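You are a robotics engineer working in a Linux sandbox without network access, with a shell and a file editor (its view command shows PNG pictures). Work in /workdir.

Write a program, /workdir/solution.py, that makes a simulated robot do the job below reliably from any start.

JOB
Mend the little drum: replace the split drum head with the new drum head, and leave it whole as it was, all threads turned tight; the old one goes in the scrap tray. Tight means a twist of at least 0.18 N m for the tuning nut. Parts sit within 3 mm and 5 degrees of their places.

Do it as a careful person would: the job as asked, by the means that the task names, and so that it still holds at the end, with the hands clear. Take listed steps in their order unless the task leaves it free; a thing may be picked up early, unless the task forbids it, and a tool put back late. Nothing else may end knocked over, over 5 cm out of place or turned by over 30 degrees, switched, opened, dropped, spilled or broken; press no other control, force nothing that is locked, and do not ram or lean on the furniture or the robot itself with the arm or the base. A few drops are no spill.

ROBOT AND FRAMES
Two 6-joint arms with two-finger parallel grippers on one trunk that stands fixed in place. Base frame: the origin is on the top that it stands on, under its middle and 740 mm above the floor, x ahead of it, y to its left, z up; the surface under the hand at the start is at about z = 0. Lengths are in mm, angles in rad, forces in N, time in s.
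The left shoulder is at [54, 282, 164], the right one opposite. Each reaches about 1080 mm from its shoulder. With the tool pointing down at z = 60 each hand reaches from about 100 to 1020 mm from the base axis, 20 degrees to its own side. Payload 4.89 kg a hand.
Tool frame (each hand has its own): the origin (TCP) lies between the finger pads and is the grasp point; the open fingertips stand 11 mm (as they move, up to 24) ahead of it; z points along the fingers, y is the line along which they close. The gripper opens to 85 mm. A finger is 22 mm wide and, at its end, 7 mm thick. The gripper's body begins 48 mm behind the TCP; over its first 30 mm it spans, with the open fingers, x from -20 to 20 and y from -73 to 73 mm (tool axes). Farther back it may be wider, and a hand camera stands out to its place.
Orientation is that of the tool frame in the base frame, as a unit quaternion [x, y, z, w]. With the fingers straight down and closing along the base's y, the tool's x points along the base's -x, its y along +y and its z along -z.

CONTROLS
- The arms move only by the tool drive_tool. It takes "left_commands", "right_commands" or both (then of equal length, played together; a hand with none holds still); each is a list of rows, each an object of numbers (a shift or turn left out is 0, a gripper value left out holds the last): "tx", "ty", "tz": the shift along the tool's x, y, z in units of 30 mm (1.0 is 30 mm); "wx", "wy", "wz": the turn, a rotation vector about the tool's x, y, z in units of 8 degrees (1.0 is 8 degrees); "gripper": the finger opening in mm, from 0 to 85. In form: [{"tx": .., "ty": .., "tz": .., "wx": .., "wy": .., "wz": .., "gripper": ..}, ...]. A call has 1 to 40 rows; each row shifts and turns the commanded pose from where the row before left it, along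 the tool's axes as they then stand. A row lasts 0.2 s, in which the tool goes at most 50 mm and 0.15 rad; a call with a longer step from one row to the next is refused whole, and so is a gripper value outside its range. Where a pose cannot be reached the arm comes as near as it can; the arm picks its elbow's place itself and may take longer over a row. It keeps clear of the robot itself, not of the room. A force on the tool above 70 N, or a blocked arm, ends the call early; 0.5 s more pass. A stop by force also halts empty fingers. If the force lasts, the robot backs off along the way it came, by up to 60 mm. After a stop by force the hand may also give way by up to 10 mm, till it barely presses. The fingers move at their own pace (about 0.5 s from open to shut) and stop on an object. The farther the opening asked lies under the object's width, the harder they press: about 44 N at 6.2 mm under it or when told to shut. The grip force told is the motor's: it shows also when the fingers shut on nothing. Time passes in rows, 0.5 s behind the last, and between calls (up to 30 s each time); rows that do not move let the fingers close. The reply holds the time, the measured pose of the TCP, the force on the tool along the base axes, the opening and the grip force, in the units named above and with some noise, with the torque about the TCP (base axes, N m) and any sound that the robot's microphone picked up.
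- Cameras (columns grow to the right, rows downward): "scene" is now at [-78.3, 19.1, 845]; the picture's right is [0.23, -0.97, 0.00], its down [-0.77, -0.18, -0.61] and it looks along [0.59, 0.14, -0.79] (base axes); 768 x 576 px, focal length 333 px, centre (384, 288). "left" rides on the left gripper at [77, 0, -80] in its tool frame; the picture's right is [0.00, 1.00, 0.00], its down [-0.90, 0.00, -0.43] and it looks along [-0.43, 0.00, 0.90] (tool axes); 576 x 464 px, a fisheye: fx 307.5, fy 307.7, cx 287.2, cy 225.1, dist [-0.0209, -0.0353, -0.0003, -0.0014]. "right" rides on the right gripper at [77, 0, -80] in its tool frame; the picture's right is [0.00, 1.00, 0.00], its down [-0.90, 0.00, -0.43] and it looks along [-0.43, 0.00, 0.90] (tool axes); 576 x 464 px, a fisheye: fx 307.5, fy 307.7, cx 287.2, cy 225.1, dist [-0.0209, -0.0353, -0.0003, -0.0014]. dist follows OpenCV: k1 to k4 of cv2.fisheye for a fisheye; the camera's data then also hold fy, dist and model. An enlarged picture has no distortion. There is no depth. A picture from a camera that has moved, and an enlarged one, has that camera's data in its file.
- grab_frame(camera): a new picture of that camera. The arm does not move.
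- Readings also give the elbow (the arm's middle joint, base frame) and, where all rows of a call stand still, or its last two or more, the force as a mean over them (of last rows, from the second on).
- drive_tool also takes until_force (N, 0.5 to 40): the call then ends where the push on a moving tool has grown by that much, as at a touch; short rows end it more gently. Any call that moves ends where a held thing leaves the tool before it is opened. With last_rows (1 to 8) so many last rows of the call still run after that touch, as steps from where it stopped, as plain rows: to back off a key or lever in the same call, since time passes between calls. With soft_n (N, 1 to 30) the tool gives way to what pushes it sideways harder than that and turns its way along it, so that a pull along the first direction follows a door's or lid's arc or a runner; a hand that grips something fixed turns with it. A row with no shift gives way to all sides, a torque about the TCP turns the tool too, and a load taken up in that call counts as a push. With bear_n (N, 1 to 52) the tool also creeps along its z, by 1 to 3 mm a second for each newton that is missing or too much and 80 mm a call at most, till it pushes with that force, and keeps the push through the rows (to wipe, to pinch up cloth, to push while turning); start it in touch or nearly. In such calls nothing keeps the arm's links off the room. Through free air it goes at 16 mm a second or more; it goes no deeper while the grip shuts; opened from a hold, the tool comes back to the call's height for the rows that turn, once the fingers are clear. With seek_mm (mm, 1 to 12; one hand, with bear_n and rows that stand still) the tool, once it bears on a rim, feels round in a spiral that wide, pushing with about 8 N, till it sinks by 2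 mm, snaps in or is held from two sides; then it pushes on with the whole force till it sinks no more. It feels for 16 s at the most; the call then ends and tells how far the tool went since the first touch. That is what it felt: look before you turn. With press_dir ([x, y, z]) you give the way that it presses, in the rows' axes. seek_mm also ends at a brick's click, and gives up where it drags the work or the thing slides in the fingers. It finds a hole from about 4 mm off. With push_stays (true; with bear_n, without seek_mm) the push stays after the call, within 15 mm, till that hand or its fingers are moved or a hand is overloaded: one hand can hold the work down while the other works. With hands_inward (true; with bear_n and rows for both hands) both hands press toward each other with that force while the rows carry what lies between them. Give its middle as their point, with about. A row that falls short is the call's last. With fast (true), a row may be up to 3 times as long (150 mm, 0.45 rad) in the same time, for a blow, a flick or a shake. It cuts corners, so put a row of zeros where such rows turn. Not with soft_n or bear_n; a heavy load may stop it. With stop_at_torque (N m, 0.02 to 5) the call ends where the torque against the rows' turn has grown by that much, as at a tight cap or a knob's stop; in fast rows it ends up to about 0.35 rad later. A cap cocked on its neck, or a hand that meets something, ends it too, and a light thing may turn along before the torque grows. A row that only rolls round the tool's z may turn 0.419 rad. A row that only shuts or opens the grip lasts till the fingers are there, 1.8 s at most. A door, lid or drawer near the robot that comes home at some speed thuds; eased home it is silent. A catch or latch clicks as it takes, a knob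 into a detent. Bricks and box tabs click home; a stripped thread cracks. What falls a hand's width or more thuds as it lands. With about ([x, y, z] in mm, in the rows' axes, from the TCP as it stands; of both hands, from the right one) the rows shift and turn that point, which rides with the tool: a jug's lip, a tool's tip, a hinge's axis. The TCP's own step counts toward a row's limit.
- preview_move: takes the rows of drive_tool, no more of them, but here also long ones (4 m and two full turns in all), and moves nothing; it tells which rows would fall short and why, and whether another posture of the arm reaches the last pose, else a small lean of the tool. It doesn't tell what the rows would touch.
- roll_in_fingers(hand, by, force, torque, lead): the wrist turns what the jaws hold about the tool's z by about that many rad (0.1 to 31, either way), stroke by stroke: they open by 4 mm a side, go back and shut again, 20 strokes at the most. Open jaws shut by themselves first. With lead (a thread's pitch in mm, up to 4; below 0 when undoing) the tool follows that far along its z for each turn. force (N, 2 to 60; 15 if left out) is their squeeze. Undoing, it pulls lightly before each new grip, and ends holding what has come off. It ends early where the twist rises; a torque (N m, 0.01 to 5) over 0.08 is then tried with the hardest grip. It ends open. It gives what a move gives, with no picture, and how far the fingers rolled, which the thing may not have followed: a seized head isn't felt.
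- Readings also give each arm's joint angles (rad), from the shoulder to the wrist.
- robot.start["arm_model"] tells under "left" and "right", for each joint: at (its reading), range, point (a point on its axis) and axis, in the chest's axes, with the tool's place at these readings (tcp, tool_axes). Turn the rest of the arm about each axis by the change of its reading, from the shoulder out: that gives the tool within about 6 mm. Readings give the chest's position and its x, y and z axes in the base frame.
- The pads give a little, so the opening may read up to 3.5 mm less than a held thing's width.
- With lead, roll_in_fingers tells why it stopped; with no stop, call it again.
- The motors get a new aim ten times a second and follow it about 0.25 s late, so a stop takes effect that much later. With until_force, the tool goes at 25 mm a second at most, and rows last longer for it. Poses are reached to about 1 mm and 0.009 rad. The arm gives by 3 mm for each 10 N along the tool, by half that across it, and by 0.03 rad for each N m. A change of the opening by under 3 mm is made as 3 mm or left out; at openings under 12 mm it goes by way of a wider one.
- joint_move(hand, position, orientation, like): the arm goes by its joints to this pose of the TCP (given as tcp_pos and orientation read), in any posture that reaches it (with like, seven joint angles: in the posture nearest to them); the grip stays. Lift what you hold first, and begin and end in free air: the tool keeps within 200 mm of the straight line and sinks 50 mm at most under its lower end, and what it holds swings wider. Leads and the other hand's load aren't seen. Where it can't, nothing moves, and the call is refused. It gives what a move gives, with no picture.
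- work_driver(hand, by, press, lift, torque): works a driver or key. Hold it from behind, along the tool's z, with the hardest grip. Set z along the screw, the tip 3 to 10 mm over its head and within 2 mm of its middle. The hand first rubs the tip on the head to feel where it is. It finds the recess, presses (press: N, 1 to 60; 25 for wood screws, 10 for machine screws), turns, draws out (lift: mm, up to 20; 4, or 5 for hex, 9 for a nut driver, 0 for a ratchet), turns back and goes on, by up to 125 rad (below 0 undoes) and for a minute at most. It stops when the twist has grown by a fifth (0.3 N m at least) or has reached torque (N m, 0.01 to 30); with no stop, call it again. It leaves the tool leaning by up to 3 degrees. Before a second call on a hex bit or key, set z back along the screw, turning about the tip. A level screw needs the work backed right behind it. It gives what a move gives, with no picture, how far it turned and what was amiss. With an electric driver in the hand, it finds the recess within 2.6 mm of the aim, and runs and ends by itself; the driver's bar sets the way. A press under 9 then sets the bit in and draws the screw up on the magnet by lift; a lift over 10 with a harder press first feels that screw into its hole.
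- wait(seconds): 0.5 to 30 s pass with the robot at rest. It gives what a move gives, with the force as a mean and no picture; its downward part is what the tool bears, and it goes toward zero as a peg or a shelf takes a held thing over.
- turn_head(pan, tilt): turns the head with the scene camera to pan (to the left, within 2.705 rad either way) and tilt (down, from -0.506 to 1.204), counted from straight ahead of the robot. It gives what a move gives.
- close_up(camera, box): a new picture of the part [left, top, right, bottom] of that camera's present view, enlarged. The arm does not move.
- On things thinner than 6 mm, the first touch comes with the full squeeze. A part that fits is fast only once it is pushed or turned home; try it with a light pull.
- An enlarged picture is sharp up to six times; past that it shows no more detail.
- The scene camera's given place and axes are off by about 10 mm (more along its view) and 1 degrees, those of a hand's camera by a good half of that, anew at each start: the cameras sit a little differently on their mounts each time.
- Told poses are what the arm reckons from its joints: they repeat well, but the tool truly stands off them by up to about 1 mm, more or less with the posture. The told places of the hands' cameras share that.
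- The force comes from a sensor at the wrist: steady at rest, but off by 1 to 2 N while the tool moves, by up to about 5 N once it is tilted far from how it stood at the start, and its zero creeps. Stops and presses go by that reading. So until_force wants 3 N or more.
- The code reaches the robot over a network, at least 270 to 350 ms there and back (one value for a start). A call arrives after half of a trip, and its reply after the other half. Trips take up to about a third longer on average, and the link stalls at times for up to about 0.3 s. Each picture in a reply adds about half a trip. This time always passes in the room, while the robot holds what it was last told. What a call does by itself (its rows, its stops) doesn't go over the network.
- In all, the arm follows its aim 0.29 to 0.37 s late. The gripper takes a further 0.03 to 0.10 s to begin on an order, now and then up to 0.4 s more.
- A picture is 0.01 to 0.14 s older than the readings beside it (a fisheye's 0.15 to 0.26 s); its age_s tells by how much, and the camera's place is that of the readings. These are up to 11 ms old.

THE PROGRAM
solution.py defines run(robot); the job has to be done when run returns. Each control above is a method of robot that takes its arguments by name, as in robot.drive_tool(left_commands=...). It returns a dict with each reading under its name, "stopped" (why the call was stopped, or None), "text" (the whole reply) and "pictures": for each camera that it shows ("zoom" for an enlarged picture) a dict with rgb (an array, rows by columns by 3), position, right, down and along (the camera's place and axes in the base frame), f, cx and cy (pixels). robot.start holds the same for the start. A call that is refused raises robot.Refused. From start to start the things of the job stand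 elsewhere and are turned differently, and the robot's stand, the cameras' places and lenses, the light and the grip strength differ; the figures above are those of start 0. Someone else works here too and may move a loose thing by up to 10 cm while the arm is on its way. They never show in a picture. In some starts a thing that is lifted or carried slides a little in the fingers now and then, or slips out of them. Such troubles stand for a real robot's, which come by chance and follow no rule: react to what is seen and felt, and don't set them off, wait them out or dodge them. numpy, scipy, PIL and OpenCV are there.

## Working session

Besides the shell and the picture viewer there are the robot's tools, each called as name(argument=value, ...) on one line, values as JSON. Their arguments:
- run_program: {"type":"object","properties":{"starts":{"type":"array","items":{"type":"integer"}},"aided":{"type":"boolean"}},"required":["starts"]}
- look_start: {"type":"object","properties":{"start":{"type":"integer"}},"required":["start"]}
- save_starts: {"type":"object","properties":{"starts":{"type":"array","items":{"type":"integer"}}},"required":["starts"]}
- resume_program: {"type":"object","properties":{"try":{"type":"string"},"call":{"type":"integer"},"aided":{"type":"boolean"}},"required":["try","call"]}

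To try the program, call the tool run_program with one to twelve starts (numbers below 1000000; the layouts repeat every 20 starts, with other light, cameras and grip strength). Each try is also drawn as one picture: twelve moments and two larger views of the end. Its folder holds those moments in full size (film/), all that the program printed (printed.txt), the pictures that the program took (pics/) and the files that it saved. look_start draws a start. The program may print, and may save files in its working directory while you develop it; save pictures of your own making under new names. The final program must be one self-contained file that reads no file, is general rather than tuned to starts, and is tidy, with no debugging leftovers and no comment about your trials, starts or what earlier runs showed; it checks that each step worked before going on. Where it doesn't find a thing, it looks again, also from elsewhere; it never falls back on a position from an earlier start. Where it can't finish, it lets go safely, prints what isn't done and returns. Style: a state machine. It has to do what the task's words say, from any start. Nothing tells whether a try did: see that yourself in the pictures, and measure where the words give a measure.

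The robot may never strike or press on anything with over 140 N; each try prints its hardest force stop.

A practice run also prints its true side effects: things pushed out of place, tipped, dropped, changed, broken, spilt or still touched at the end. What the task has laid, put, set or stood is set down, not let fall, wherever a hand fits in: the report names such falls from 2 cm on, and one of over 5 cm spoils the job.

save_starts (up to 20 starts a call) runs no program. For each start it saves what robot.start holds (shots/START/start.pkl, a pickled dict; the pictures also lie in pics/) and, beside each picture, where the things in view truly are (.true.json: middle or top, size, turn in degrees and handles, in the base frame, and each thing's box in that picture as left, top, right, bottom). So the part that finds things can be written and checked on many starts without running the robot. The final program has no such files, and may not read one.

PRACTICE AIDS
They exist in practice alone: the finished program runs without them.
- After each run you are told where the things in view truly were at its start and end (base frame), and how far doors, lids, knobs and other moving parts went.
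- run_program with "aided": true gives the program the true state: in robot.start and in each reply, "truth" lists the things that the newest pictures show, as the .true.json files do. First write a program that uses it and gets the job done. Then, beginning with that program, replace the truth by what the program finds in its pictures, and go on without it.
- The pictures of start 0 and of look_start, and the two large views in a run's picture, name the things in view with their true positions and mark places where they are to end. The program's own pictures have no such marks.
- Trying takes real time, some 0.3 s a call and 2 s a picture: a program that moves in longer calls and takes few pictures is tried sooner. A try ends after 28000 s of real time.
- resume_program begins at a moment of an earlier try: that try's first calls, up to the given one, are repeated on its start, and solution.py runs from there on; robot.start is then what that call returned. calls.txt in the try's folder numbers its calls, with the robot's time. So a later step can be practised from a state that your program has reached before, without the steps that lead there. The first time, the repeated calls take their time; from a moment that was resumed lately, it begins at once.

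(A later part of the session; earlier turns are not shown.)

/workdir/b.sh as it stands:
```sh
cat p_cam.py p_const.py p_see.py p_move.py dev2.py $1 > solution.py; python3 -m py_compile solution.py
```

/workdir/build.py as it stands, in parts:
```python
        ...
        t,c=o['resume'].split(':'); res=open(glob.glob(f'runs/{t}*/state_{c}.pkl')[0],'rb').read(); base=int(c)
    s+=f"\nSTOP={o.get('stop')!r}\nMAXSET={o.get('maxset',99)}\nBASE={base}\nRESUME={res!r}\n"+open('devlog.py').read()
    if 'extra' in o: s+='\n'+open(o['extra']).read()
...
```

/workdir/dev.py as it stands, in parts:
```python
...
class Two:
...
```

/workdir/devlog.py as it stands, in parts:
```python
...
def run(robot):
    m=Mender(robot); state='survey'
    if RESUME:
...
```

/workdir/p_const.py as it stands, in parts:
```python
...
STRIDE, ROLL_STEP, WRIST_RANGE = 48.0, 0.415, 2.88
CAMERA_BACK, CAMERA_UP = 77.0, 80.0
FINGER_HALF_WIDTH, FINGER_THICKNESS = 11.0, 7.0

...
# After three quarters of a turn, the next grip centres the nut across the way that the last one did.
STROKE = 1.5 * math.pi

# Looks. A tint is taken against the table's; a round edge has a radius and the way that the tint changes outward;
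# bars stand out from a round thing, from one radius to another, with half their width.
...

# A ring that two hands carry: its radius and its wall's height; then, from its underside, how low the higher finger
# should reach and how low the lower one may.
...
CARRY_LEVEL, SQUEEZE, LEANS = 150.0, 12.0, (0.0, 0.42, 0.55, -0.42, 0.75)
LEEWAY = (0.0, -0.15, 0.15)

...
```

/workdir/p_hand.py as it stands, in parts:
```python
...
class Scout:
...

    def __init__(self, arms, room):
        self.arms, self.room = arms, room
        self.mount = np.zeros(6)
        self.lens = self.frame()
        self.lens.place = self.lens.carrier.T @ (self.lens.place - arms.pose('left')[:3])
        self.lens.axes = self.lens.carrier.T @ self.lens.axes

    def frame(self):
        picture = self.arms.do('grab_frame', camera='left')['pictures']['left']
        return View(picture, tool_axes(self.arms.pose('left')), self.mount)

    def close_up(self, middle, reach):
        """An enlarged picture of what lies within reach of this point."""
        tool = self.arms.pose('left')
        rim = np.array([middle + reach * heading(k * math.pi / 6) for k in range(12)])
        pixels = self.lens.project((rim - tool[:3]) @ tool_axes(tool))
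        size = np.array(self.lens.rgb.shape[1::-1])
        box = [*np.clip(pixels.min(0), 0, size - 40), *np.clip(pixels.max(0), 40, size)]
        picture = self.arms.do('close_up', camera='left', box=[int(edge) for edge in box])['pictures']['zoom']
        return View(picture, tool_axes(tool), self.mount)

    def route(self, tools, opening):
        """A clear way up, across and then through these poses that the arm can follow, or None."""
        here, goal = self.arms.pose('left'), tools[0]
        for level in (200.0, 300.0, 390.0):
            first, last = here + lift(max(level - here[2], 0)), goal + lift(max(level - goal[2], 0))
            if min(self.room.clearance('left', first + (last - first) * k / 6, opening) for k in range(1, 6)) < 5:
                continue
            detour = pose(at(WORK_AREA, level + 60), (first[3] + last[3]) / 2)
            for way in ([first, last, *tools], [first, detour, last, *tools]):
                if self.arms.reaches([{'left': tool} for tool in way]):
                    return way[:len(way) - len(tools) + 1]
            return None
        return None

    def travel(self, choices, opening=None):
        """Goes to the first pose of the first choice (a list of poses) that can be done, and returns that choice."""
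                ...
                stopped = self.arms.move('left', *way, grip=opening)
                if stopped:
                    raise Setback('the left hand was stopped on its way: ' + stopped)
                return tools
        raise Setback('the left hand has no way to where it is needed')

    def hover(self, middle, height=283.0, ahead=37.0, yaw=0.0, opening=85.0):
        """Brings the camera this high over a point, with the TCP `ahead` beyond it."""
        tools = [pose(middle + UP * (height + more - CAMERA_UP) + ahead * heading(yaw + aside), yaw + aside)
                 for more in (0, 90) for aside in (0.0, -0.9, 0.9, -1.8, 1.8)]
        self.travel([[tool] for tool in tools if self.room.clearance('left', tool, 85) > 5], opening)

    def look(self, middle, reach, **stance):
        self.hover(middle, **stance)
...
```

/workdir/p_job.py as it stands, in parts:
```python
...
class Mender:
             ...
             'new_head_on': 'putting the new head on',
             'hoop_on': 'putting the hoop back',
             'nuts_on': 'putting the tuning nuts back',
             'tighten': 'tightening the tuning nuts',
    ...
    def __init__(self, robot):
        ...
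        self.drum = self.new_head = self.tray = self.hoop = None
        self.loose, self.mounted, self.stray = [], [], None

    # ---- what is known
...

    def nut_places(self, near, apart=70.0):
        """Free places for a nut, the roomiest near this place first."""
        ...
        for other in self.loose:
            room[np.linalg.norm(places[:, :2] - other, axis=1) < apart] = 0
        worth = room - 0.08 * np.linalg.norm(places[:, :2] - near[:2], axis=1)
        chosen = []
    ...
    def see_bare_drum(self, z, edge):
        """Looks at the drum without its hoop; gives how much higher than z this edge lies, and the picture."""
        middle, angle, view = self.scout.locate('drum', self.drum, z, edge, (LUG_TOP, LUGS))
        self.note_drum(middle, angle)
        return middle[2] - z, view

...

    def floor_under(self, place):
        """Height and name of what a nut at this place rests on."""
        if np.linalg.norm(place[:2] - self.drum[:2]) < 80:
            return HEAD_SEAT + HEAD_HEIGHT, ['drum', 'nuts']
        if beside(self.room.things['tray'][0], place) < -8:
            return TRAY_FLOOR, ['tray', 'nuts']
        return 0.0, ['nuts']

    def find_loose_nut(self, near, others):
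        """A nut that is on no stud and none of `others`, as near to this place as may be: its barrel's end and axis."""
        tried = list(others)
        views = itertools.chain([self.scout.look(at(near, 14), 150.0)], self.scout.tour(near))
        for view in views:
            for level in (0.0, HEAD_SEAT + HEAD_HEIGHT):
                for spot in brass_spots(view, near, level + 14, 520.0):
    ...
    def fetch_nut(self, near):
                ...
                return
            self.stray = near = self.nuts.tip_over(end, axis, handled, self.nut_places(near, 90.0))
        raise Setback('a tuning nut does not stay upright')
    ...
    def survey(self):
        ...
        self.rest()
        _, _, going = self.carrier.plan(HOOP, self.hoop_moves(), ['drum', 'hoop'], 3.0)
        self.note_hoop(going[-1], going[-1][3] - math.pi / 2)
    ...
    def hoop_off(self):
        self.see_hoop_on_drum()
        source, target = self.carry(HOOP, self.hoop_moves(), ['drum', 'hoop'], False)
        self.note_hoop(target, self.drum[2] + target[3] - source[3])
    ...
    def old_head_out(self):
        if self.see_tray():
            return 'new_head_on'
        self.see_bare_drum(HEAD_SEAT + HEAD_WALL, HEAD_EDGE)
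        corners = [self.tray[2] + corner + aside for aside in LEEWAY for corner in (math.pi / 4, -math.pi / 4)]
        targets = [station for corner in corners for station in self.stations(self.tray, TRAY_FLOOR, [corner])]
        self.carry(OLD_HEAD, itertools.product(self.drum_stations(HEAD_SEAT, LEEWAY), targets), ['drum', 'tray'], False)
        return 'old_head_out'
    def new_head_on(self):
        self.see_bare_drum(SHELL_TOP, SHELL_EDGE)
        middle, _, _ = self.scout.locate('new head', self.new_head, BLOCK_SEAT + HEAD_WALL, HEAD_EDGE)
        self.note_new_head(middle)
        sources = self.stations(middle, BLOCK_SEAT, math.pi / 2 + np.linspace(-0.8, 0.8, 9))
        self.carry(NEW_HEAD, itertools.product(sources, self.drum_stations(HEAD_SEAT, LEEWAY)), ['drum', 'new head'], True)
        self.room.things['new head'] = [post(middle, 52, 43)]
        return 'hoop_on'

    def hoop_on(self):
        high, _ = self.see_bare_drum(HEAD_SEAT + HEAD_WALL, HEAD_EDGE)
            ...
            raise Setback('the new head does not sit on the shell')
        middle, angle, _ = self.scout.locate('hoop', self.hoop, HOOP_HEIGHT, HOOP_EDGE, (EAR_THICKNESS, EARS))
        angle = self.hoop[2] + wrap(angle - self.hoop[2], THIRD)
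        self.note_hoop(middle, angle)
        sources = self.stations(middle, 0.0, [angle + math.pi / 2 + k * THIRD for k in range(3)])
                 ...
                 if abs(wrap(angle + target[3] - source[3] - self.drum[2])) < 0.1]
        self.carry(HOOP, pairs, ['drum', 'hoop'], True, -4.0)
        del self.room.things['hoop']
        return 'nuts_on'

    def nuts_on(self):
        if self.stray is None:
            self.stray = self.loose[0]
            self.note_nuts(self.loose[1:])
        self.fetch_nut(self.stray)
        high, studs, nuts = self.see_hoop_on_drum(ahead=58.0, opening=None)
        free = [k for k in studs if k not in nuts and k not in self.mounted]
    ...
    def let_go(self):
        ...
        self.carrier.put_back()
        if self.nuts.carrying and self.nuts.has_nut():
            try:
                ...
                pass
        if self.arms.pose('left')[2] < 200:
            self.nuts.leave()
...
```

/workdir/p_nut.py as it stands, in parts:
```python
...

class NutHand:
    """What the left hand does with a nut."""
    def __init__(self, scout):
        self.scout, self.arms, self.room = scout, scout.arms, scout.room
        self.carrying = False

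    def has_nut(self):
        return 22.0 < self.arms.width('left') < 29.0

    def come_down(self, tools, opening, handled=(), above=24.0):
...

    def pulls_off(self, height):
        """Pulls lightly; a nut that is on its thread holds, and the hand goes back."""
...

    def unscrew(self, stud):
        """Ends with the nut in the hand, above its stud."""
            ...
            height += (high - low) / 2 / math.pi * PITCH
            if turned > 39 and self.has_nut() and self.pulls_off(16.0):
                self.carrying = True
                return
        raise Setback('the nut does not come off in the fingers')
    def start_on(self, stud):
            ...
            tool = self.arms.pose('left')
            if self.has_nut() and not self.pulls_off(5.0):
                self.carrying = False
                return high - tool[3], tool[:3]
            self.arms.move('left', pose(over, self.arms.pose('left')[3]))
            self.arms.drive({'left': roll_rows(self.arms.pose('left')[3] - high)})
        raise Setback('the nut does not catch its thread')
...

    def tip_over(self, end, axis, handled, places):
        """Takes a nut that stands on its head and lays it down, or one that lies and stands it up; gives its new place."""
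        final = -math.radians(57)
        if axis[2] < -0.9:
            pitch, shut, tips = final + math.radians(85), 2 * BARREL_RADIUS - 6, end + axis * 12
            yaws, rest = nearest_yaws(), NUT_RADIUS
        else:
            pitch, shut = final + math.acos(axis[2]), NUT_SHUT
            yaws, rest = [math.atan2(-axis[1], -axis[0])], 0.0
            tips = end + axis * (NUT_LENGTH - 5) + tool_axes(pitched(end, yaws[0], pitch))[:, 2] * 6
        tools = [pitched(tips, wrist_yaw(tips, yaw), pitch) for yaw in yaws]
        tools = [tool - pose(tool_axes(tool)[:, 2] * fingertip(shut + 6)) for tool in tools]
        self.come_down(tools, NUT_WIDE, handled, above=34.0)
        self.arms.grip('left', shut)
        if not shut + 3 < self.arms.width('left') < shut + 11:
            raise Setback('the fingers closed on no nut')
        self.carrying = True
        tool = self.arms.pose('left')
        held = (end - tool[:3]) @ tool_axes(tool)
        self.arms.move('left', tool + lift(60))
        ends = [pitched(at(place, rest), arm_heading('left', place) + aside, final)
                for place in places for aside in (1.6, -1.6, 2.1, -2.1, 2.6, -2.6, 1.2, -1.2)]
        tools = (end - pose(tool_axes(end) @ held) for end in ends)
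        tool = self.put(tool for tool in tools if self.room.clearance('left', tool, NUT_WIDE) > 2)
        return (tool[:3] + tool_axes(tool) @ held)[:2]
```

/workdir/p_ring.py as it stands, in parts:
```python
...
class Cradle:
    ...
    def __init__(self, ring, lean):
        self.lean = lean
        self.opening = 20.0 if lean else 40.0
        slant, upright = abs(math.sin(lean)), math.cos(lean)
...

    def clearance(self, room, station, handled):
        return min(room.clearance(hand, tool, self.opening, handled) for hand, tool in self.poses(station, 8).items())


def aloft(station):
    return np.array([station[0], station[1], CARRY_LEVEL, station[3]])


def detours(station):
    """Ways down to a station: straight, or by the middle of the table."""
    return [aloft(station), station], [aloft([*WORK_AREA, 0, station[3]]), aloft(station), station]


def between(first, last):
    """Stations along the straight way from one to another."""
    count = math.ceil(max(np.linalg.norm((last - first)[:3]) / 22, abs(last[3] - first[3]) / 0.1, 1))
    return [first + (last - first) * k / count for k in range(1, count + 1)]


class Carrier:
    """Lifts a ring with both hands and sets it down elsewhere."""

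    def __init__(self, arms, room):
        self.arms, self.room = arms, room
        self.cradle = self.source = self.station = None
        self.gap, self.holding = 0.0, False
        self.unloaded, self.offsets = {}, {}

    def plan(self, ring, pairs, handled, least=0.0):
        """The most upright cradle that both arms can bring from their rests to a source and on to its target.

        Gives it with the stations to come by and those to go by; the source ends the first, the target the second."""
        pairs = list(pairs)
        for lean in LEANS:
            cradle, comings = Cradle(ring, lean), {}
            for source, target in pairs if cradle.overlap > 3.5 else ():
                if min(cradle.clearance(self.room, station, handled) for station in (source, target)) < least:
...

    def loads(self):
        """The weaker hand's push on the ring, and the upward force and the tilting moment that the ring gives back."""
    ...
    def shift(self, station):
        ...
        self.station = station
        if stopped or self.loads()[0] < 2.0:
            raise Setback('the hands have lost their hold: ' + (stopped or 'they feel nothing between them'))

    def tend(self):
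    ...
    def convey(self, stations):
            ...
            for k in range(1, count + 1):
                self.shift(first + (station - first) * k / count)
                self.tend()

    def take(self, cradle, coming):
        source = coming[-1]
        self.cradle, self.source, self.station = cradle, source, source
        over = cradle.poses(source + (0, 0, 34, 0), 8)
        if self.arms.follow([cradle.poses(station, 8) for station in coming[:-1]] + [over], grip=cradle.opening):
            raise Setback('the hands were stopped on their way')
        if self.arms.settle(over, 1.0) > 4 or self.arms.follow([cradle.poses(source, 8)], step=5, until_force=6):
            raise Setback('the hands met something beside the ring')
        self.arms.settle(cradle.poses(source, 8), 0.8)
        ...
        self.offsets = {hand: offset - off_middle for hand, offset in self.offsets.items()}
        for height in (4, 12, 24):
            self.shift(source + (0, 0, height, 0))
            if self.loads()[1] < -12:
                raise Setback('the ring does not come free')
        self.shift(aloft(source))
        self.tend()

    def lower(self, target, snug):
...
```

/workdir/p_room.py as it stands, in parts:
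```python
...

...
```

View /workdir/v/a.png

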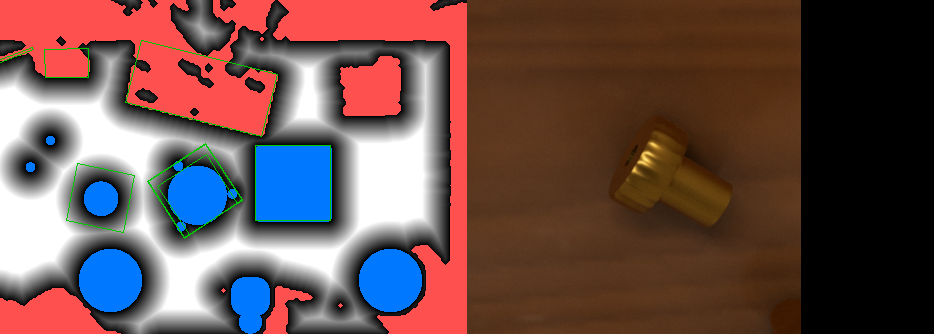

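```bash
cd /workdir && python3 - <<'E'
from ed import *
sub('p_const.py',"CAMERA_BACK, CAMERA_UP = 77.0, 80.0\n","SHOULDER_HEIGHT, SHOULDER_RADIUS = 164.0, 92.0\nCAMERA_BACK, CAMERA_UP = 77.0, 80.0\n")
between('p_const.py',"# A ring that two hands carry","LEEWAY =",'''# A ring that two hands carry: its radius, without and with ears, and its wall's height; then, from its underside,
# how low the higher finger should reach and how low the lower one may.
Ring = namedtuple('Ring', 'name radius span wall reach floor')
HOOP = Ring('hoop', 87.7, 118.0, HOOP_HEIGHT, 5.0, 2.0)
OLD_HEAD = Ring('split head', 87.0, 87.0, HEAD_WALL, -2.0, -11.0)
NEW_HEAD = Ring('new head', 87.0, 87.0, HEAD_WALL, -5.0, -22.0)
LIFT_OFF, CARRY_LEVEL, SQUEEZE, LEANS = 22.0, 150.0, 12.0, (0.0, 0.42, 0.55, -0.42, 0.75)
''')
sub('p_const.py',"STROKE = 1.5 * math.pi\n","STROKE = 1.5 * math.pi\nTIPPED = -math.radians(57)\n")
sub('p_room.py',"class Room:",'''def shoulder_line(hand, tool):
    """Level places along the axis of the shoulder, which overhangs the table on the arm's inner side."""
    inward = np.cross(heading(arm_heading(hand, tool[:3] - 242 * tool_axes(tool)[:, 2])), UP)[:2]
    return ARM_BASES[hand] + np.outer((0, 60, 120, 170), inward if hand == 'left' else -inward)


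class Room:''')
sub('p_hand.py',"""                 for more in (0, 90) for aside in (0.0, -0.9, 0.9, -1.8, 1.8)]
""","""                 for more in (0, 90) for aside in (0.0, -0.9, 0.9, -1.8, 1.8)]
        toward = arm_heading('left', middle)
        tools += [pose(middle + UP * (height - CAMERA_UP) - back * heading(toward), toward) for back in (40, 110, 180)]
""")
sub('p_hand.py','''"""Brings the camera this high over a point, with the TCP `ahead` beyond it."""''','''"""Brings the camera this high over a point, with the TCP `ahead` beyond it, or else as near as it gets."""''')
# ---- rings
sub('p_ring.py',"        self.lean = lean\n","        self.ring, self.lean = ring, lean\n")
between('p_ring.py',"    def clearance(self, room, station, handled):","def between(first",'''    def clearance(self, room, station, handled):
        return min(room.clearance(hand, tool, self.opening, [handled]) for hand, tool in self.poses(station, 8).items())

    def passes_shoulders(self, stations):
        for station in (step for pair in zip(stations, stations[1:]) for step in between(*pair)):
            lines = np.vstack([shoulder_line(hand, tool) for hand, tool in self.poses(station, 0).items()])
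            side = max(np.linalg.norm(lines - station[:2], axis=1).min() - self.ring.span, 0)
            if math.hypot(side, SHOULDER_HEIGHT - station[2] - HEAD_HEIGHT) < SHOULDER_RADIUS:
                return False
        return True

    def exits(self, room, source, handled):
        """Clear ways up from a station: straight, or first sideways and low, out from under a shoulder."""
        if self.passes_shoulders([source, aloft(source)]):
            yield [aloft(source)]
            return
        away = source[:2] - min(ARM_BASES.values(), key=lambda base: np.linalg.norm(source[:2] - base))
        circle = self.ring.span * np.array([heading(k * math.pi / 12) for k in range(24)])
        raised = source + (0, 0, LIFT_OFF, 0)
        for reach, aside in itertools.product((50, 80, 110), (0.0, 0.5, -0.5)):
            out = raised + np.append(reach * heading(math.atan2(away[1], away[0]) + aside), 0)
            if (self.passes_shoulders([raised, out, aloft(out)]) and room.gap(out[:3] + circle, [handled]).min() > 6
                    and all(self.clearance(room, step, handled) > 2 for step in between(raised, out))):
                yield [out, aloft(out)]


def aloft(station):
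    return np.array([station[0], station[1], CARRY_LEVEL, station[3]])


def detours(station):
    """Ways down to a station: straight, or by the middle of the table."""
    return [aloft(station), station], [aloft([*WORK_AREA, 0, station[3]]), aloft(station), station]


''')
between('p_ring.py',"    def __init__(self, arms, room):\n        self.arms, self.room = arms, room\n        self.cradle","    def loads(self):",'''    def __init__(self, arms, room):
        self.arms, self.room = arms, room
        self.cradle = self.station = None
        self.gap, self.holding = 0.0, False
        self.unloaded, self.offsets = {}, {}
        self.trail, self.balked = [], []

    def plan(self, ring, pairs, handled, least=0.0):
        """The most upright cradle that both arms can bring from their rests to a source and on to its target.

        `handled` names what the fingers may touch at either. Gives the cradle with the stations to come by and those
        to go by; the source ends the first, the target the second."""
        pairs = list(pairs)
        for lean in LEANS:
            cradle, comings = Cradle(ring, lean), {}
            for source, target in pairs if cradle.overlap > 3.5 else ():
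                if (min(map(cradle.clearance, [self.room] * 2, (source, target), handled)) < least
                        or any(lean == tried and np.linalg.norm((source - station) * (1, 1, 1, 100)) < 12
                               for tried, station in self.balked)):
                    continue
                if tuple(source) not in comings:
                    coming = next((way for way in detours(source) if self.arms.reaches(cradle.ways(way))), None)
                    comings[tuple(source)] = coming, list(cradle.exits(self.room, source, handled[0]))[:2] if coming else []
                coming, exits = comings[tuple(source)]
                for going in (out + on for out in exits for on in detours(target)):
                    if cradle.passes_shoulders(going) and self.arms.reaches(cradle.ways(coming, going)):
                        return cradle, coming, going
        self.balked = []
        raise Setback(f'the hands find no way to carry the {ring.name}')

    def balk(self, reason):
        """The setback for a way that the arms could not follow; it is not planned again."""
        self.balked.append((self.cradle.lean, self.trail[0]))
        return Setback(reason)

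''')
sub('p_ring.py',"""        if stopped or self.loads()[0] < 2.0:
            raise Setback('the hands have lost their hold: ' + (stopped or 'they feel nothing between them'))
""","""        if stopped:
            self.station = station - np.append(sum(self.arms.aims[hand] - self.arms.pose(hand) for hand in HANDS)[:3] / 2, 0)
            raise self.balk('the hands were stopped: ' + stopped)
        if self.loads()[0] < 2.0:
            raise self.balk('the hands feel nothing between them')
""")
sub('p_ring.py',"""                self.shift(first + (station - first) * k / count)
                self.tend()
""","""                self.shift(first + (station - first) * k / count)
                self.tend()
            self.trail.append(station)
""")
sub('p_ring.py',"self.cradle, self.source, self.station = cradle, source, source","self.cradle, self.station, self.trail = cradle, source, [source]")
sub('p_ring.py',"raise Setback('the hands were stopped on their way')","raise self.balk('the hands were stopped on their way')")
sub('p_ring.py',"""        if self.arms.settle(over, 1.0) > 4 or self.arms.follow([cradle.poses(source, 8)], step=5, until_force=6):
""","""        if self.arms.settle(over, 1.0) > 4:
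            raise self.balk('the hands do not get to the ring')
        if self.arms.follow([cradle.poses(source, 8)], step=5, until_force=6):
""")
sub('p_ring.py',"for height in (4, 12, 24):","for height in (4, 12, LIFT_OFF):")
sub('p_ring.py',"""                raise Setback('the ring does not come free')
        self.shift(aloft(source))
        self.tend()
""","""                raise Setback('the ring does not come free')
""")
sub('p_ring.py',"""                self.convey([aloft(self.station), aloft(self.source)])
                self.lower(self.source, True)
""","""                source, *passed = self.trail
                self.convey(passed[::-1])
                self.lower(source, True)
""")
sub('p_ring.py',"        start = 26.0 if snug else 29.0\n","        start = 26.0 if snug else 29.0\n")
# ---- nuts
between('p_nut.py',"    def pulls_off(self, height):","    def unscrew(",'''    def pulls_off(self):
        """Pulls lightly; a nut that is on its thread holds, and the hand goes back."""
        before = self.arms.pose('left')
        self.arms.move('left', before + lift(6), step=2, until_force=3.5)
        if self.arms.pose('left')[2] > before[2] + 3:
            return True
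        self.arms.move('left', before + lift(0.3))
        return False

    def draw_off(self, stud):
        """Lifts a nut that is off its thread clear of the stud, twisting it where it binds."""
        yaw = self.arms.pose('left')[3]
        inward = math.copysign(0.4, arm_heading('left', stud) - yaw)
        for k in range(4):
            if not self.arms.move('left', pose(at(stud, NUT_TOP + OVER_NUT + 24), yaw + k * inward), step=2, until_force=5):
                return
        raise Setback('the nut binds on its stud')

''')
sub('p_nut.py',"""and self.pulls_off(16.0):
                self.carrying = True
""","""and self.pulls_off():
                self.draw_off(self.arms.pose('left'))
                self.carrying = True
""")
sub('p_nut.py',"not self.pulls_off(5.0):","not self.pulls_off():")
sub('p_nut.py',"""            self.arms.move('left', pose(over, self.arms.pose('left')[3]))
""","""            self.draw_off(tool)
""")
between('p_nut.py',"    def tip_over(",None,'''    def tip_over(self, end, axis, handled, places):
        """Brings a nut a step nearer to upright: from its head onto its side, or from its side onto its barrel.

        Where the hand has no room to stand it up, it lays it elsewhere. Gives the nut's new place."""
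        inverted = axis[2] < -0.9
        thickness = 2 * (BARREL_RADIUS if inverted else NUT_RADIUS)
        tool = self.come_down(barrel_grips(end) if inverted else side_grips(end, axis), NUT_LOOSE + 5, handled, above=34.0)
        self.arms.grip('left', thickness - 6.5)
        if abs(self.arms.width('left') - thickness) > 3.5:
            raise Setback('the fingers closed on no nut')
        self.carrying = True
        pitch = TIPPED if tool[4:].any() else 0.0
        tool = self.arms.pose('left')
        held, along = (end - tool[:3]) @ tool_axes(tool), axis @ tool_axes(tool)
        self.arms.move('left', tool + lift(60))

        def endings():
            for place, aside in itertools.product(places, (1.6, -1.6, 2.1, -2.1, 2.6, -2.6, 1.2, -1.2, 0.5, -0.5)):
                final = pitched(np.zeros(3), arm_heading('left', place) + aside, pitch)
                way = tool_axes(final) @ along
                rest = at(place - way * NUT_BARREL, resting_height(way))
                final[:3] = rest - tool_axes(final) @ held
                tools = [final] if way[2] > 0.9 else [final, side_grips(rest, way)[0]]
                if all(self.room.clearance('left', one, NUT_WIDE) > least for one, least in zip(tools, (2, 8))):
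                    yield final

        tool = self.put(endings())
        return (tool[:3] + tool_axes(tool) @ (held + along * NUT_BARREL))[:2]
''')
sub('p_nut.py',"class NutHand:",'''def finger_grip(tips, yaw, pitch, width):
    """The pose in which the fingertips, shut on this width, end at this point."""
    tool = pitched(tips, wrist_yaw(tips, yaw), pitch)
    return tool - pose(tool_axes(tool)[:, 2] * fingertip(width))


def barrel_grips(end):
    """Grips on the barrel of a nut that stands on its head, pitched so that tipping the hand lays it down."""
    return [finger_grip(end - UP * 12, yaw, TIPPED + math.radians(85), 2 * BARREL_RADIUS) for yaw in nearest_yaws()]


def side_grips(end, axis):
    """Grips on the head of a lying nut: one pitched so that tipping the hand stands it up, and two from above."""
    toward, head = math.atan2(-axis[1], -axis[0]), end + axis * (NUT_LENGTH - 5)
    return [finger_grip(head + tool_axes(pitched(head, yaw, pitch))[:, 2] * 6, yaw, pitch, 2 * NUT_RADIUS)
            for yaw, pitch in ((toward, TIPPED + math.acos(axis[2])), (toward, 0.0), (toward + math.pi, 0.0))]


def resting_height(axis):
    """Height of the barrel's end when a nut with this axis touches the table."""
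    rims = ((0.0, BARREL_RADIUS), (NUT_BARREL, NUT_RADIUS), (NUT_LENGTH, NUT_RADIUS))
    return max(radius * math.hypot(axis[0], axis[1]) - along * axis[2] for along, radius in rims)


class NutHand:''')
sub('p_nut.py',"""    def has_nut(self):
        return 22.0 < self.arms.width('left') < 29.0
""","""    def has_nut(self):
        return 22.0 < self.arms.width('left') < 29.0
""")
# ---- job
sub('p_job.py',"self.carrier.plan(HOOP, self.hoop_moves(), ['drum', 'hoop'], 3.0)","self.carrier.plan(HOOP, self.hoop_moves(), ('drum', 'hoop'), 3.0)")
sub('p_job.py',"self.hoop_moves(), ['drum', 'hoop'], False)","self.hoop_moves(), ('drum', 'hoop'), False)")
sub('p_job.py',"targets), ['drum', 'tray'], False)","targets), ('drum', 'tray'), False)")
sub('p_job.py',"['drum', 'new head'], True)","('new head', 'drum'), True)")
sub('p_job.py',"self.carry(HOOP, pairs, ['drum', 'hoop'], True, -4.0)","self.carry(HOOP, pairs, ('hoop', 'drum'), True, -4.0)")
sub('p_job.py',"def nut_places(self, near, apart=70.0):","def nut_places(self, near):")
sub('p_job.py',"""            room[np.linalg.norm(places[:, :2] - other, axis=1) < apart] = 0
""","""            room = np.minimum(room, np.linalg.norm(places[:, :2] - other, axis=1) - 35)
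""")
sub('p_job.py',"self.nut_places(near, 90.0)","self.nut_places(near)")
E
grep -n "come_down" -A8 p_nut.py | sed -n 1,10p; sed -n '/def lower/,/def release/p' p_ring.py
```

```text
50:    def come_down(self, tools, opening, handled=(), above=24.0):
51-        """Takes the first of these poses that is clear, and feels down to it from above with the jaws open."""
52-        clear = [(self.room.clearance('left', tool, opening, handled), tool) for tool in tools]
53-        tools = [tool for gap, tool in sorted(clear, key=lambda pair: -min(pair[0], 8.0)) if gap > -4]
54-        over, tool = self.scout.travel([[tool + lift(above), tool] for tool in tools], opening)
55-        self.arms.settle({'left': over})
56-        if self.arms.move('left', tool, step=5, until_force=5):
57-            raise Setback('the fingers met something on their way to the nut')
58-        return tool
--
    def lower(self, target, snug):
        """Lowers the ring step by step till it rests. A snug one has to go over something, and is tried all round."""
        nudges = [np.zeros(4)] + [np.append(radius * heading(k * math.pi / 3 + radius), 0) for radius in (2, 4) for k in range(6)]
        start = 26.0 if snug else 29.0
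        target = target + (0, 0, 0 if snug else max(-self.cradle.lowest, 0), 0)
        for nudge in nudges if snug else nudges[:1]:
            self.shift(target + nudge + (0, 0, start, 0))
            self.tend()
            _, free_force, free_moment = self.loads()
            for height in np.arange(start - 3, -5, -3):
                self.shift(target + nudge + (0, 0, height, 0))
                _, force, moment = self.loads()
                if force - free_force > 5 or abs(moment - free_moment) > 0.2:
                    break
            else:
                raise Setback('the ring finds nothing to rest on')
            if height < 3:
                return
            start = min(height + 6, start)
            self.shift(target + nudge + (0, 0, start, 0))
        raise Setback('the ring does not go down to its place')

    def release(self):
```

```bash
cd /workdir && python3 - <<'E'
from ed import *
sub('p_nut.py',"""        self.carrying = False

    def has_nut""","""        self.carrying, self.origin = False, None

    def has_nut""")
sub('p_nut.py',"""                self.draw_off(self.arms.pose('left'))
                self.carrying = True
""","""                self.draw_off(self.arms.pose('left'))
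                self.carrying, self.origin = True, None
""")
sub('p_nut.py',"""            raise Setback('the fingers closed on no nut')
        self.carrying = True

""","""            raise Setback('the fingers closed on no nut')
        self.carrying, self.origin = True, None

""")
sub('p_nut.py',"""        self.carrying = True
        pitch = TIPPED if tool[4:].any() else 0.0
        tool = self.arms.pose('left')
""","""        pitch = TIPPED if tool[4:].any() else 0.0
        tool = self.arms.pose('left')
        self.carrying, self.origin = True, tool
""")
between('p_job.py',"        if self.nuts.carrying and self.nuts.has_nut():","        if self.arms.pose('left')[2] < 200","""        if self.nuts.carrying and self.arms.width('left') > (22 if self.nuts.origin is None else 11):
            try:
                if self.nuts.origin is None:
                    self.stray = self.nuts.set_down(self.nut_places(self.drum))
                else:
                    self.nuts.put([self.nuts.origin])
            except Setback:
                pass
""")
sub('p_job.py',"""             'hoop_on': 'putting the hoop back',
""","""             'seat_head': 'seating the new head',
             'hoop_on': 'putting the hoop back',
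             'seat_hoop': 'seating the hoop',
""")
between('p_job.py',"        return 'hoop_on'\n\n    def hoop_on","        middle, angle, _ = self.scout.locate('hoop'","""        return 'seat_head'

    def reseat(self, ring, seat, high, drum):
        \"\"\"Lifts a ring that has been seen to sit too high, and lowers it afresh over this pose of the drum.\"\"\"
        offset = np.append(at(self.drum - drum, high), 0)
        self.note_drum(drum, drum[2])
        self.carry(ring, [(station + offset, station) for station in self.drum_stations(seat)], ('drum', 'drum'), True)
        raise Setback(f'the {ring.name} sat askew and has been put on afresh')

    def seat_head(self):
        drum = self.drum
        high = self.see_bare_drum(HEAD_SEAT + HEAD_WALL, HEAD_EDGE)
        if high > 2.5:
            self.reseat(NEW_HEAD, HEAD_SEAT, high, drum)
        return 'hoop_on'

    def hoop_on(self):
        self.see_bare_drum(HEAD_SEAT + HEAD_WALL, HEAD_EDGE)
""")
sub('p_job.py',"""        del self.room.things['hoop']
        return 'nuts_on'
""","""        del self.room.things['hoop']
        return 'seat_hoop'

    def seat_hoop(self):
        high, _, _ = self.see_hoop_on_drum()
        if high > 2.5:
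            self.reseat(HOOP, HOOP_SEAT, high, self.drum)
        return 'nuts_on'
""")
sub('p_job.py','''gives how much higher than z this edge lies, and the picture."""
        middle, angle, view = ''','''gives how much higher than z this edge lies."""
        middle, angle, _ = ''')
sub('p_job.py',"return middle[2] - z, view","return middle[2] - z")
sub('p_job.py',"        high, studs, nuts = self.see_hoop_on_drum(ahead","        _, studs, nuts = self.see_hoop_on_drum(ahead")
# hoop first, drum last, so that the drum's pose is the newest
sub('p_job.py',"""        self.see_bare_drum(HEAD_SEAT + HEAD_WALL, HEAD_EDGE)
        middle, angle, _ = self.scout.locate('hoop', self.hoop, HOOP_HEIGHT, HOOP_EDGE, (EAR_THICKNESS, EARS))
""","""        middle, angle, _ = self.scout.locate('hoop', self.hoop, HOOP_HEIGHT, HOOP_EDGE, (EAR_THICKNESS, EARS))
        self.see_bare_drum(HEAD_SEAT + HEAD_WALL, HEAD_EDGE)
""")
sub('p_job.py',"""        self.see_bare_drum(SHELL_TOP, SHELL_EDGE)
        middle, _, _ = self.scout.locate('new head', self.new_head, BLOCK_SEAT + HEAD_WALL, HEAD_EDGE)
        self.note_new_head(middle)
""","""        middle, _, _ = self.scout.locate('new head', self.new_head, BLOCK_SEAT + HEAD_WALL, HEAD_EDGE)
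        self.note_new_head(middle)
        self.see_bare_drum(SHELL_TOP, SHELL_EDGE)
""")
between('p_job.py',"    def floor_under(","    def find_loose_nut",'''    def floor_under(self, place):
        """Height of what a nut at this place rests on, and the names of what the fingers may touch there."""
        head = self.room.things['new head'][0]
        if np.linalg.norm(place[:2] - self.drum[:2]) < 80:
            return HEAD_SEAT + HEAD_HEIGHT, ['drum', 'nuts']
        if beside(head, place) < 0:
            return head[-1] - 1, ['new head', 'nuts']
        if beside(self.room.things['tray'][0], place) < -8:
            on_head = self.scrapped and np.linalg.norm(place[:2] - self.tray[:2]) < 85
            return TRAY_FLOOR + HEAD_HEIGHT * on_head, ['tray', 'nuts']
        return 0.0, ['nuts']

''')
sub('p_job.py',"for level in (0.0, HEAD_SEAT + HEAD_HEIGHT):","for level in (0.0, BLOCK_SEAT + HEAD_HEIGHT, HEAD_SEAT + HEAD_HEIGHT):")
sub('p_job.py',"        self.loose, self.mounted, self.stray = [], [], None\n","        self.loose, self.mounted, self.stray, self.scrapped = [], [], None, False\n")
sub('p_job.py',"""        if self.see_tray():
            return 'new_head_on'
""","""        self.scrapped = self.see_tray()
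        if self.scrapped:
            return 'new_head_on'
""")
sub('devlog.py',"m=Mender(robot); state='survey'","m=Mender(robot); state='survey'; m.scrapped=True if RESUME else False")
E
python3 build.py final; python3 - <<'E'
import sys; sys.path.insert(0,'/workdir')
from lab import *
import time
np.set_printoptions(suppress=True,precision=1,linewidth=200)
for run,c in (('023_start19',232),('023_start0',285),('023_start8',234),('023_start3',227)):
    m=mender(f'runs/{run}/state_{c}.pkl'); t=time.time()
    for lean in (0,.42,.55):
        cr=Cradle(NEW_HEAD,lean); out=[]
        for s in m.stations(m.new_head,BLOCK_SEAT,math.pi/2+np.linspace(-.8,.8,9)):
            e=list(cr.exits(m.room,s,'new head')); out.append(f"{s[3]:.1f}:{int(cr.clearance(m.room,s,'new head'))}/"+('up' if e and len(e[0])==1 else str(len(e))))
        print(run,lean,round(cr.overlap,1),' '.join(out))
    print(round(time.time()-t,1))
E
python3 build.py dev resume=023_start3:372 maxset=3 stop=tighten
```

```text
023_start19 0 8.0 1.6:-13/5 1.4:-13/5 1.8:-13/4 1.2:-12/6 2.0:-13/3 1.0:-5/8 2.2:-13/2 2.4:-26/0 0.8:-7/9
023_start19 0.42 8.0 1.6:-16/0 1.4:-18/3 1.8:-3/4 1.2:-18/6 2.0:15/5 1.0:-18/7 2.2:3/5 2.4:-4/3 0.8:-11/up
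023_start19 0.55 8.0 1.6:-14/0 1.4:-26/0 1.8:1/8 1.2:-26/0 2.0:20/5 1.0:-26/0 2.2:20/5 2.4:2/3 0.8:-17/up
1.4
023_start0 0 8.0 1.6:-13/3 1.4:-13/3 1.8:-13/3 1.2:-13/3 2.0:-13/3 1.0:-11/7 2.2:-22/0 2.4:-59/0 0.8:-2/8
023_start0 0.42 8.0 1.6:-22/0 1.4:14/0 1.8:-17/2 1.2:23/2 2.0:-12/3 1.0:23/4 2.2:0/2 2.4:-19/0 0.8:23/up
023_start0 0.55 8.0 1.6:-32/0 1.4:4/0 1.8:-18/0 1.2:18/0 2.0:-14/0 1.0:18/3 2.2:0/1 2.4:-8/1 0.8:20/up
1.1
023_start8 0 8.0 1.6:-11/9 1.4:0/9 1.8:-13/9 1.2:0/9 2.0:-13/8 1.0:10/9 2.2:-13/7 2.4:-13/5 0.8:32/up
023_start8 0.42 8.0 1.6:22/up 1.4:-2/up 1.8:23/5 1.2:-6/up 2.0:23/4 1.0:-13/up 2.2:23/3 2.4:11/0 0.8:-1/up
023_start8 0.55 8.0 1.6:20/up 1.4:0/up 1.8:20/0 1.2:-5/up 2.0:9/1 1.0:-19/up 2.2:20/0 2.4:5/0 0.8:-10/up
1.1
023_start3 0 8.0 1.6:-4/9 1.4:4/9 1.8:-6/9 1.2:24/up 2.0:-13/9 1.0:35/up 2.2:-13/9 2.4:-13/9 0.8:23/up
023_start3 0.42 8.0 1.6:-11/up 1.4:-17/up 1.8:12/up 1.2:-8/up 2.0:23/8 1.0:16/up 2.2:23/8 2.4:23/8 0.8:23/up
023_start3 0.55 8.0 1.6:-11/up 1.4:-25/up 1.8:12/up 1.2:-18/up 2.0:20/up 1.0:8/up 2.2:20/7 2.4:20/7 0.8:20/up
0.9
```

resume_program(try="023_start3", call=372, aided=true)

```text
start 3: the program ran to its end; ended at 1040 s after 161 calls; force stops 0; side effects: none; picture: runs/025_start3/film.png
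truly, at the start (base frame, mm): drum shell middle [327.0, 164.0, 58.0], turned -57.0 degrees; new drum head middle [306.0, 448.0, 37.0], turned 169.0 degrees; drum hoop middle [328.0, 165.0, 106.0], turned -57.0 degrees; tuning nut middle [405.0, 214.0, 113.0], turned -57.0 degrees; tuning nut middle [223.0, 206.0, 113.0], turned -57.0 degrees; tuning nut middle [321.0, 52.0, 113.0], turned -57.0 degrees; split drum head middle [316.0, 157.0, 95.0], turned -57.0 degrees; scrap top [350.0, -130.0, 4.0], turned -90.0 degrees; drum leaflet middle [634.0, 145.0, 133.0], turned -104.0 degrees; stock box middle [710.0, 550.0, 28.0], turned -89.0 degrees; scrap tray middle [350.0, -130.0, 15.0], turned -90.0 degrees; pencil middle [725.0, 730.0, 3.0], turned -70.0 degrees
truly, at the end (base frame, mm): drum shell middle [325.0, 165.0, 58.0], turned -58.0 degrees; new drum head middle [313.0, 158.0, 95.0], turned -170.0 degrees; drum hoop middle [325.0, 165.0, 106.0], turned -58.0 degrees; tuning nut middle [403.0, 214.0, 114.0], turned -15.0 degrees; tuning nut middle [221.0, 207.0, 114.0], turned 45.0 degrees; tuning nut middle [318.0, 53.0, 114.0], turned 120.0 degrees; split drum head middle [351.0, -131.0, 11.0], turned -74.0 degrees; scrap top [350.0, -130.0, 4.0], turned -90.0 degrees; scrap tray middle [350.0, -130.0, 15.0], turned -90.0 degrees; drum leaflet middle [634.0, 145.0, 133.0], turned -104.0 degrees; round block middle [306.0, 448.0, 21.0], turned 169.0 degrees
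```

```bash
cd /workdir; python3 st.py 025; ./lq.sh 025_start3 372 425 tuningn 150; grep -c unreach runs/025_start3/log.txt
```

```text
start3 no373 no449 no490 t533 end 533
 ~ tuningn[427,560,12]y-31t90 tuningn[479,599,14]y23t0 tuningn[400,659,14]y113t0
##### nuts_on 373
375 hover>travel l 556.6 520.5 215.9 -0.00 F -0.4 -0.6 0.2 M 0.03 -0.06 0.00 w 85.1
378 hover>travel l 432.8 554.8 108.5 -0.00 F 0.1 -0.7 0.5 M 0.06 0.01 0.02 w 85.1
 = find_loose_nut [([432.82, 573.3 , 12.8 ]), ([-0.5 , -0.87, 0. ])]
381 come_down>travel l 421.4 553.6 64.5 1.05 F -0.7 -0.5 0.1 M 0.03 -0.09 0.02 w 39.9
382 tip_over>come_down l 421.1 553.6 29.9 1.05 F 0.4 -0.3 0.9 M 0.00 0.07 0.01 w 39.9
 ~ tuningn[426,561,12]y-31t90
383 tip_over>grip l 421.1 553.6 30.0 1.04 F 0.3 0.4 1.1 M -0.06 0.06 0.02 w 23.9
 ~ tuningn[426,561,72]y-31t90
384 fetch_nut>tip_over l 421.6 553.6 90.5 1.05 F 0.1 -0.5 -0.6 M 0.02 0.01 0.00 w 23.9
 ~ tuningn[478,423,25]y19t90
386 put>travel l 481.2 414.8 43.2 1.93 F -0.3 -0.3 -0.4 M 0.01 -0.04 0.03 w 23.9
 ~ tuningn[478,423,12]y19t90
387 tip_over>put l 481.6 415.3 30.1 1.93 F 0.8 -0.4 0.9 M 0.02 0.06 0.04 w 23.9 ST 7 the force on the tool changed
 ~ tuningn[478,423,12]y20t90
388 leave>grip l 481.5 415.3 30.1 1.93 F 0.4 -0.5 0.8 M 0.03 0.04 0.03 w 46.4
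389 put>leave l 481.9 415.3 75.1 1.93 F 0.4 0.0 -0.1 M -0.05 0.05 0.01 w 46.4
391 hover>travel l 517.6 420.3 216.5 -0.01 F -0.6 0.1 0.3 M -0.06 -0.08 0.01 w 85.1
394 hover>travel l 486.6 417.6 108.9 0.01 F -0.3 -0.7 0.1 M 0.06 -0.05 0.01 w 85.1
 = find_loose_nut [([473.04, 436.91, 12.8 ]), ([ 0.34, -0.94, 0. ])]
397 come_down>travel l 484.2 406.5 61.0 1.92 F -0.1 -0.8 0.2 M 0.04 -0.01 0.04 w 40.3
398 come_down>settle l 484.2 406.4 61.7 1.91 F -0.3 -0.3 0.0 M 0.01 -0.04 0.02 w 40.3
399 tip_over>come_down l 484.4 406.0 27.2 1.92 F -0.4 -0.4 -0.5 M 0.05 -0.06 0.01 w 40.3
 ~ tuningn[477,423,12]y20t90
400 tip_over>grip l 484.2 406.2 27.1 1.93 F -0.6 0.1 -0.3 M -0.02 -0.03 0.03 w 23.9
 ~ tuningn[477,423,72]y20t90
401 fetch_nut>tip_over l 483.8 405.5 87.4 1.93 F -0.4 -0.5 -1.8 M 0.12 -0.04 0.01 w 23.9
 ~ tuningn[480,419,28]y-47t1
403 put>travel l 475.1 433.1 46.7 1.93 F 1.4 -0.8 -0.1 M -0.02 0.12 -0.25 w 23.9
 ~ tuningn[480,420,14]y-47t1
404 tip_over>put l 475.6 434.2 32.7 1.93 F 1.9 -0.3 0.6 M -0.07 0.11 -0.29 w 23.9 ST 7 the force on the tool changed
 ~ tuningn[480,420,14]y-47t0 tuningn[479,599,14]y23t0 tuningn[400,659,14]y113t0
405 leave>grip l 475.6 434.2 32.6 1.93 F 1.4 0.0 0.2 M -0.13 0.09 -0.28 w 46.4
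406 put>leave l 475.1 433.2 77.6 1.93 F 1.2 -0.8 0.0 M -0.08 0.08 -0.22 w 46.4
408 hover>travel l 516.4 420.0 217.1 0.00 F 0.3 -0.6 -0.1 M 0.04 0.03 0.02 w 85.1
411 hover>travel l 488.8 419.6 108.8 0.00 F 0.6 0.0 0.0 M -0.05 0.08 0.02 w 85.1
 = find_loose_nut [([480.46, 420.78, 0. ]), ([0., 0., 1.])]
414 come_down>travel l 480.1 421.2 67.0 0.00 F -0.3 -1.1 0.6 M 0.13 -0.05 0.01 w 46.4
415 come_down>settle l 481.1 420.5 65.9 -0.01 F 0.4 -0.4 0.1 M 0.03 0.03 0.00 w 46.4
416 come_down>settle l 480.1 421.1 66.7 0.00 F -0.3 -1.0 -0.2 M 0.11 -0.02 0.02 w 46.4
417 pick>come_down l 480.7 420.6 43.0 0.00 F 0.0 -0.8 0.0 M 0.08 0.00 0.01 w 46.4
 ~ tuningn[480,420,14]y-48t0
418 pick>grip l 480.7 420.6 43.1 0.00 F 0.0 -1.0 0.1 M 0.12 -0.01 0.02 w 25.8
 ~ tuningn[373,157,289]y-48t1
420 hover>travel l 373.3 157.6 317.9 -0.01 F 0.1 0.0 -0.4 M -0.07 0.02 0.01 w 25.8
 = locate [([314.05, 158.09, 115.81]), 0.0, '']
 = see_hoop_on_drum [(-0.19), {0: ([402.5 , 214.67, 127. ]), 1: ([220.64, 206.04, 127. ]), 2: ([318.72, 53.19, 127. ])}, {}]
 ~ tuningn[402,215,134]y76t1
423 start_on>travel l 402.5 215.1 163.2 2.16 F 0.0 -0.1 -0.2 M 0.00 0.01 0.02 w 25.8
 ~ tuningn[402,215,134]y76t0
424 start_on>settle l 402.7 215.1 163.1 2.16 F 0.4 -0.6 -0.1 M 0.05 0.07 0.02 w 25.8
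 ~ tuningn[403,214,135]y76t0
425 start_on>settle l 402.9 214.2 163.9 2.15 F -0.3 -0.2 -0.6 M -0.02 -0.04 0.02 w 25.8
 ~ tuningn[403,215,119]y76t0
0
```

```bash
cd /workdir && python3 build.py dev maxset=5
```

```text
(no output)
```

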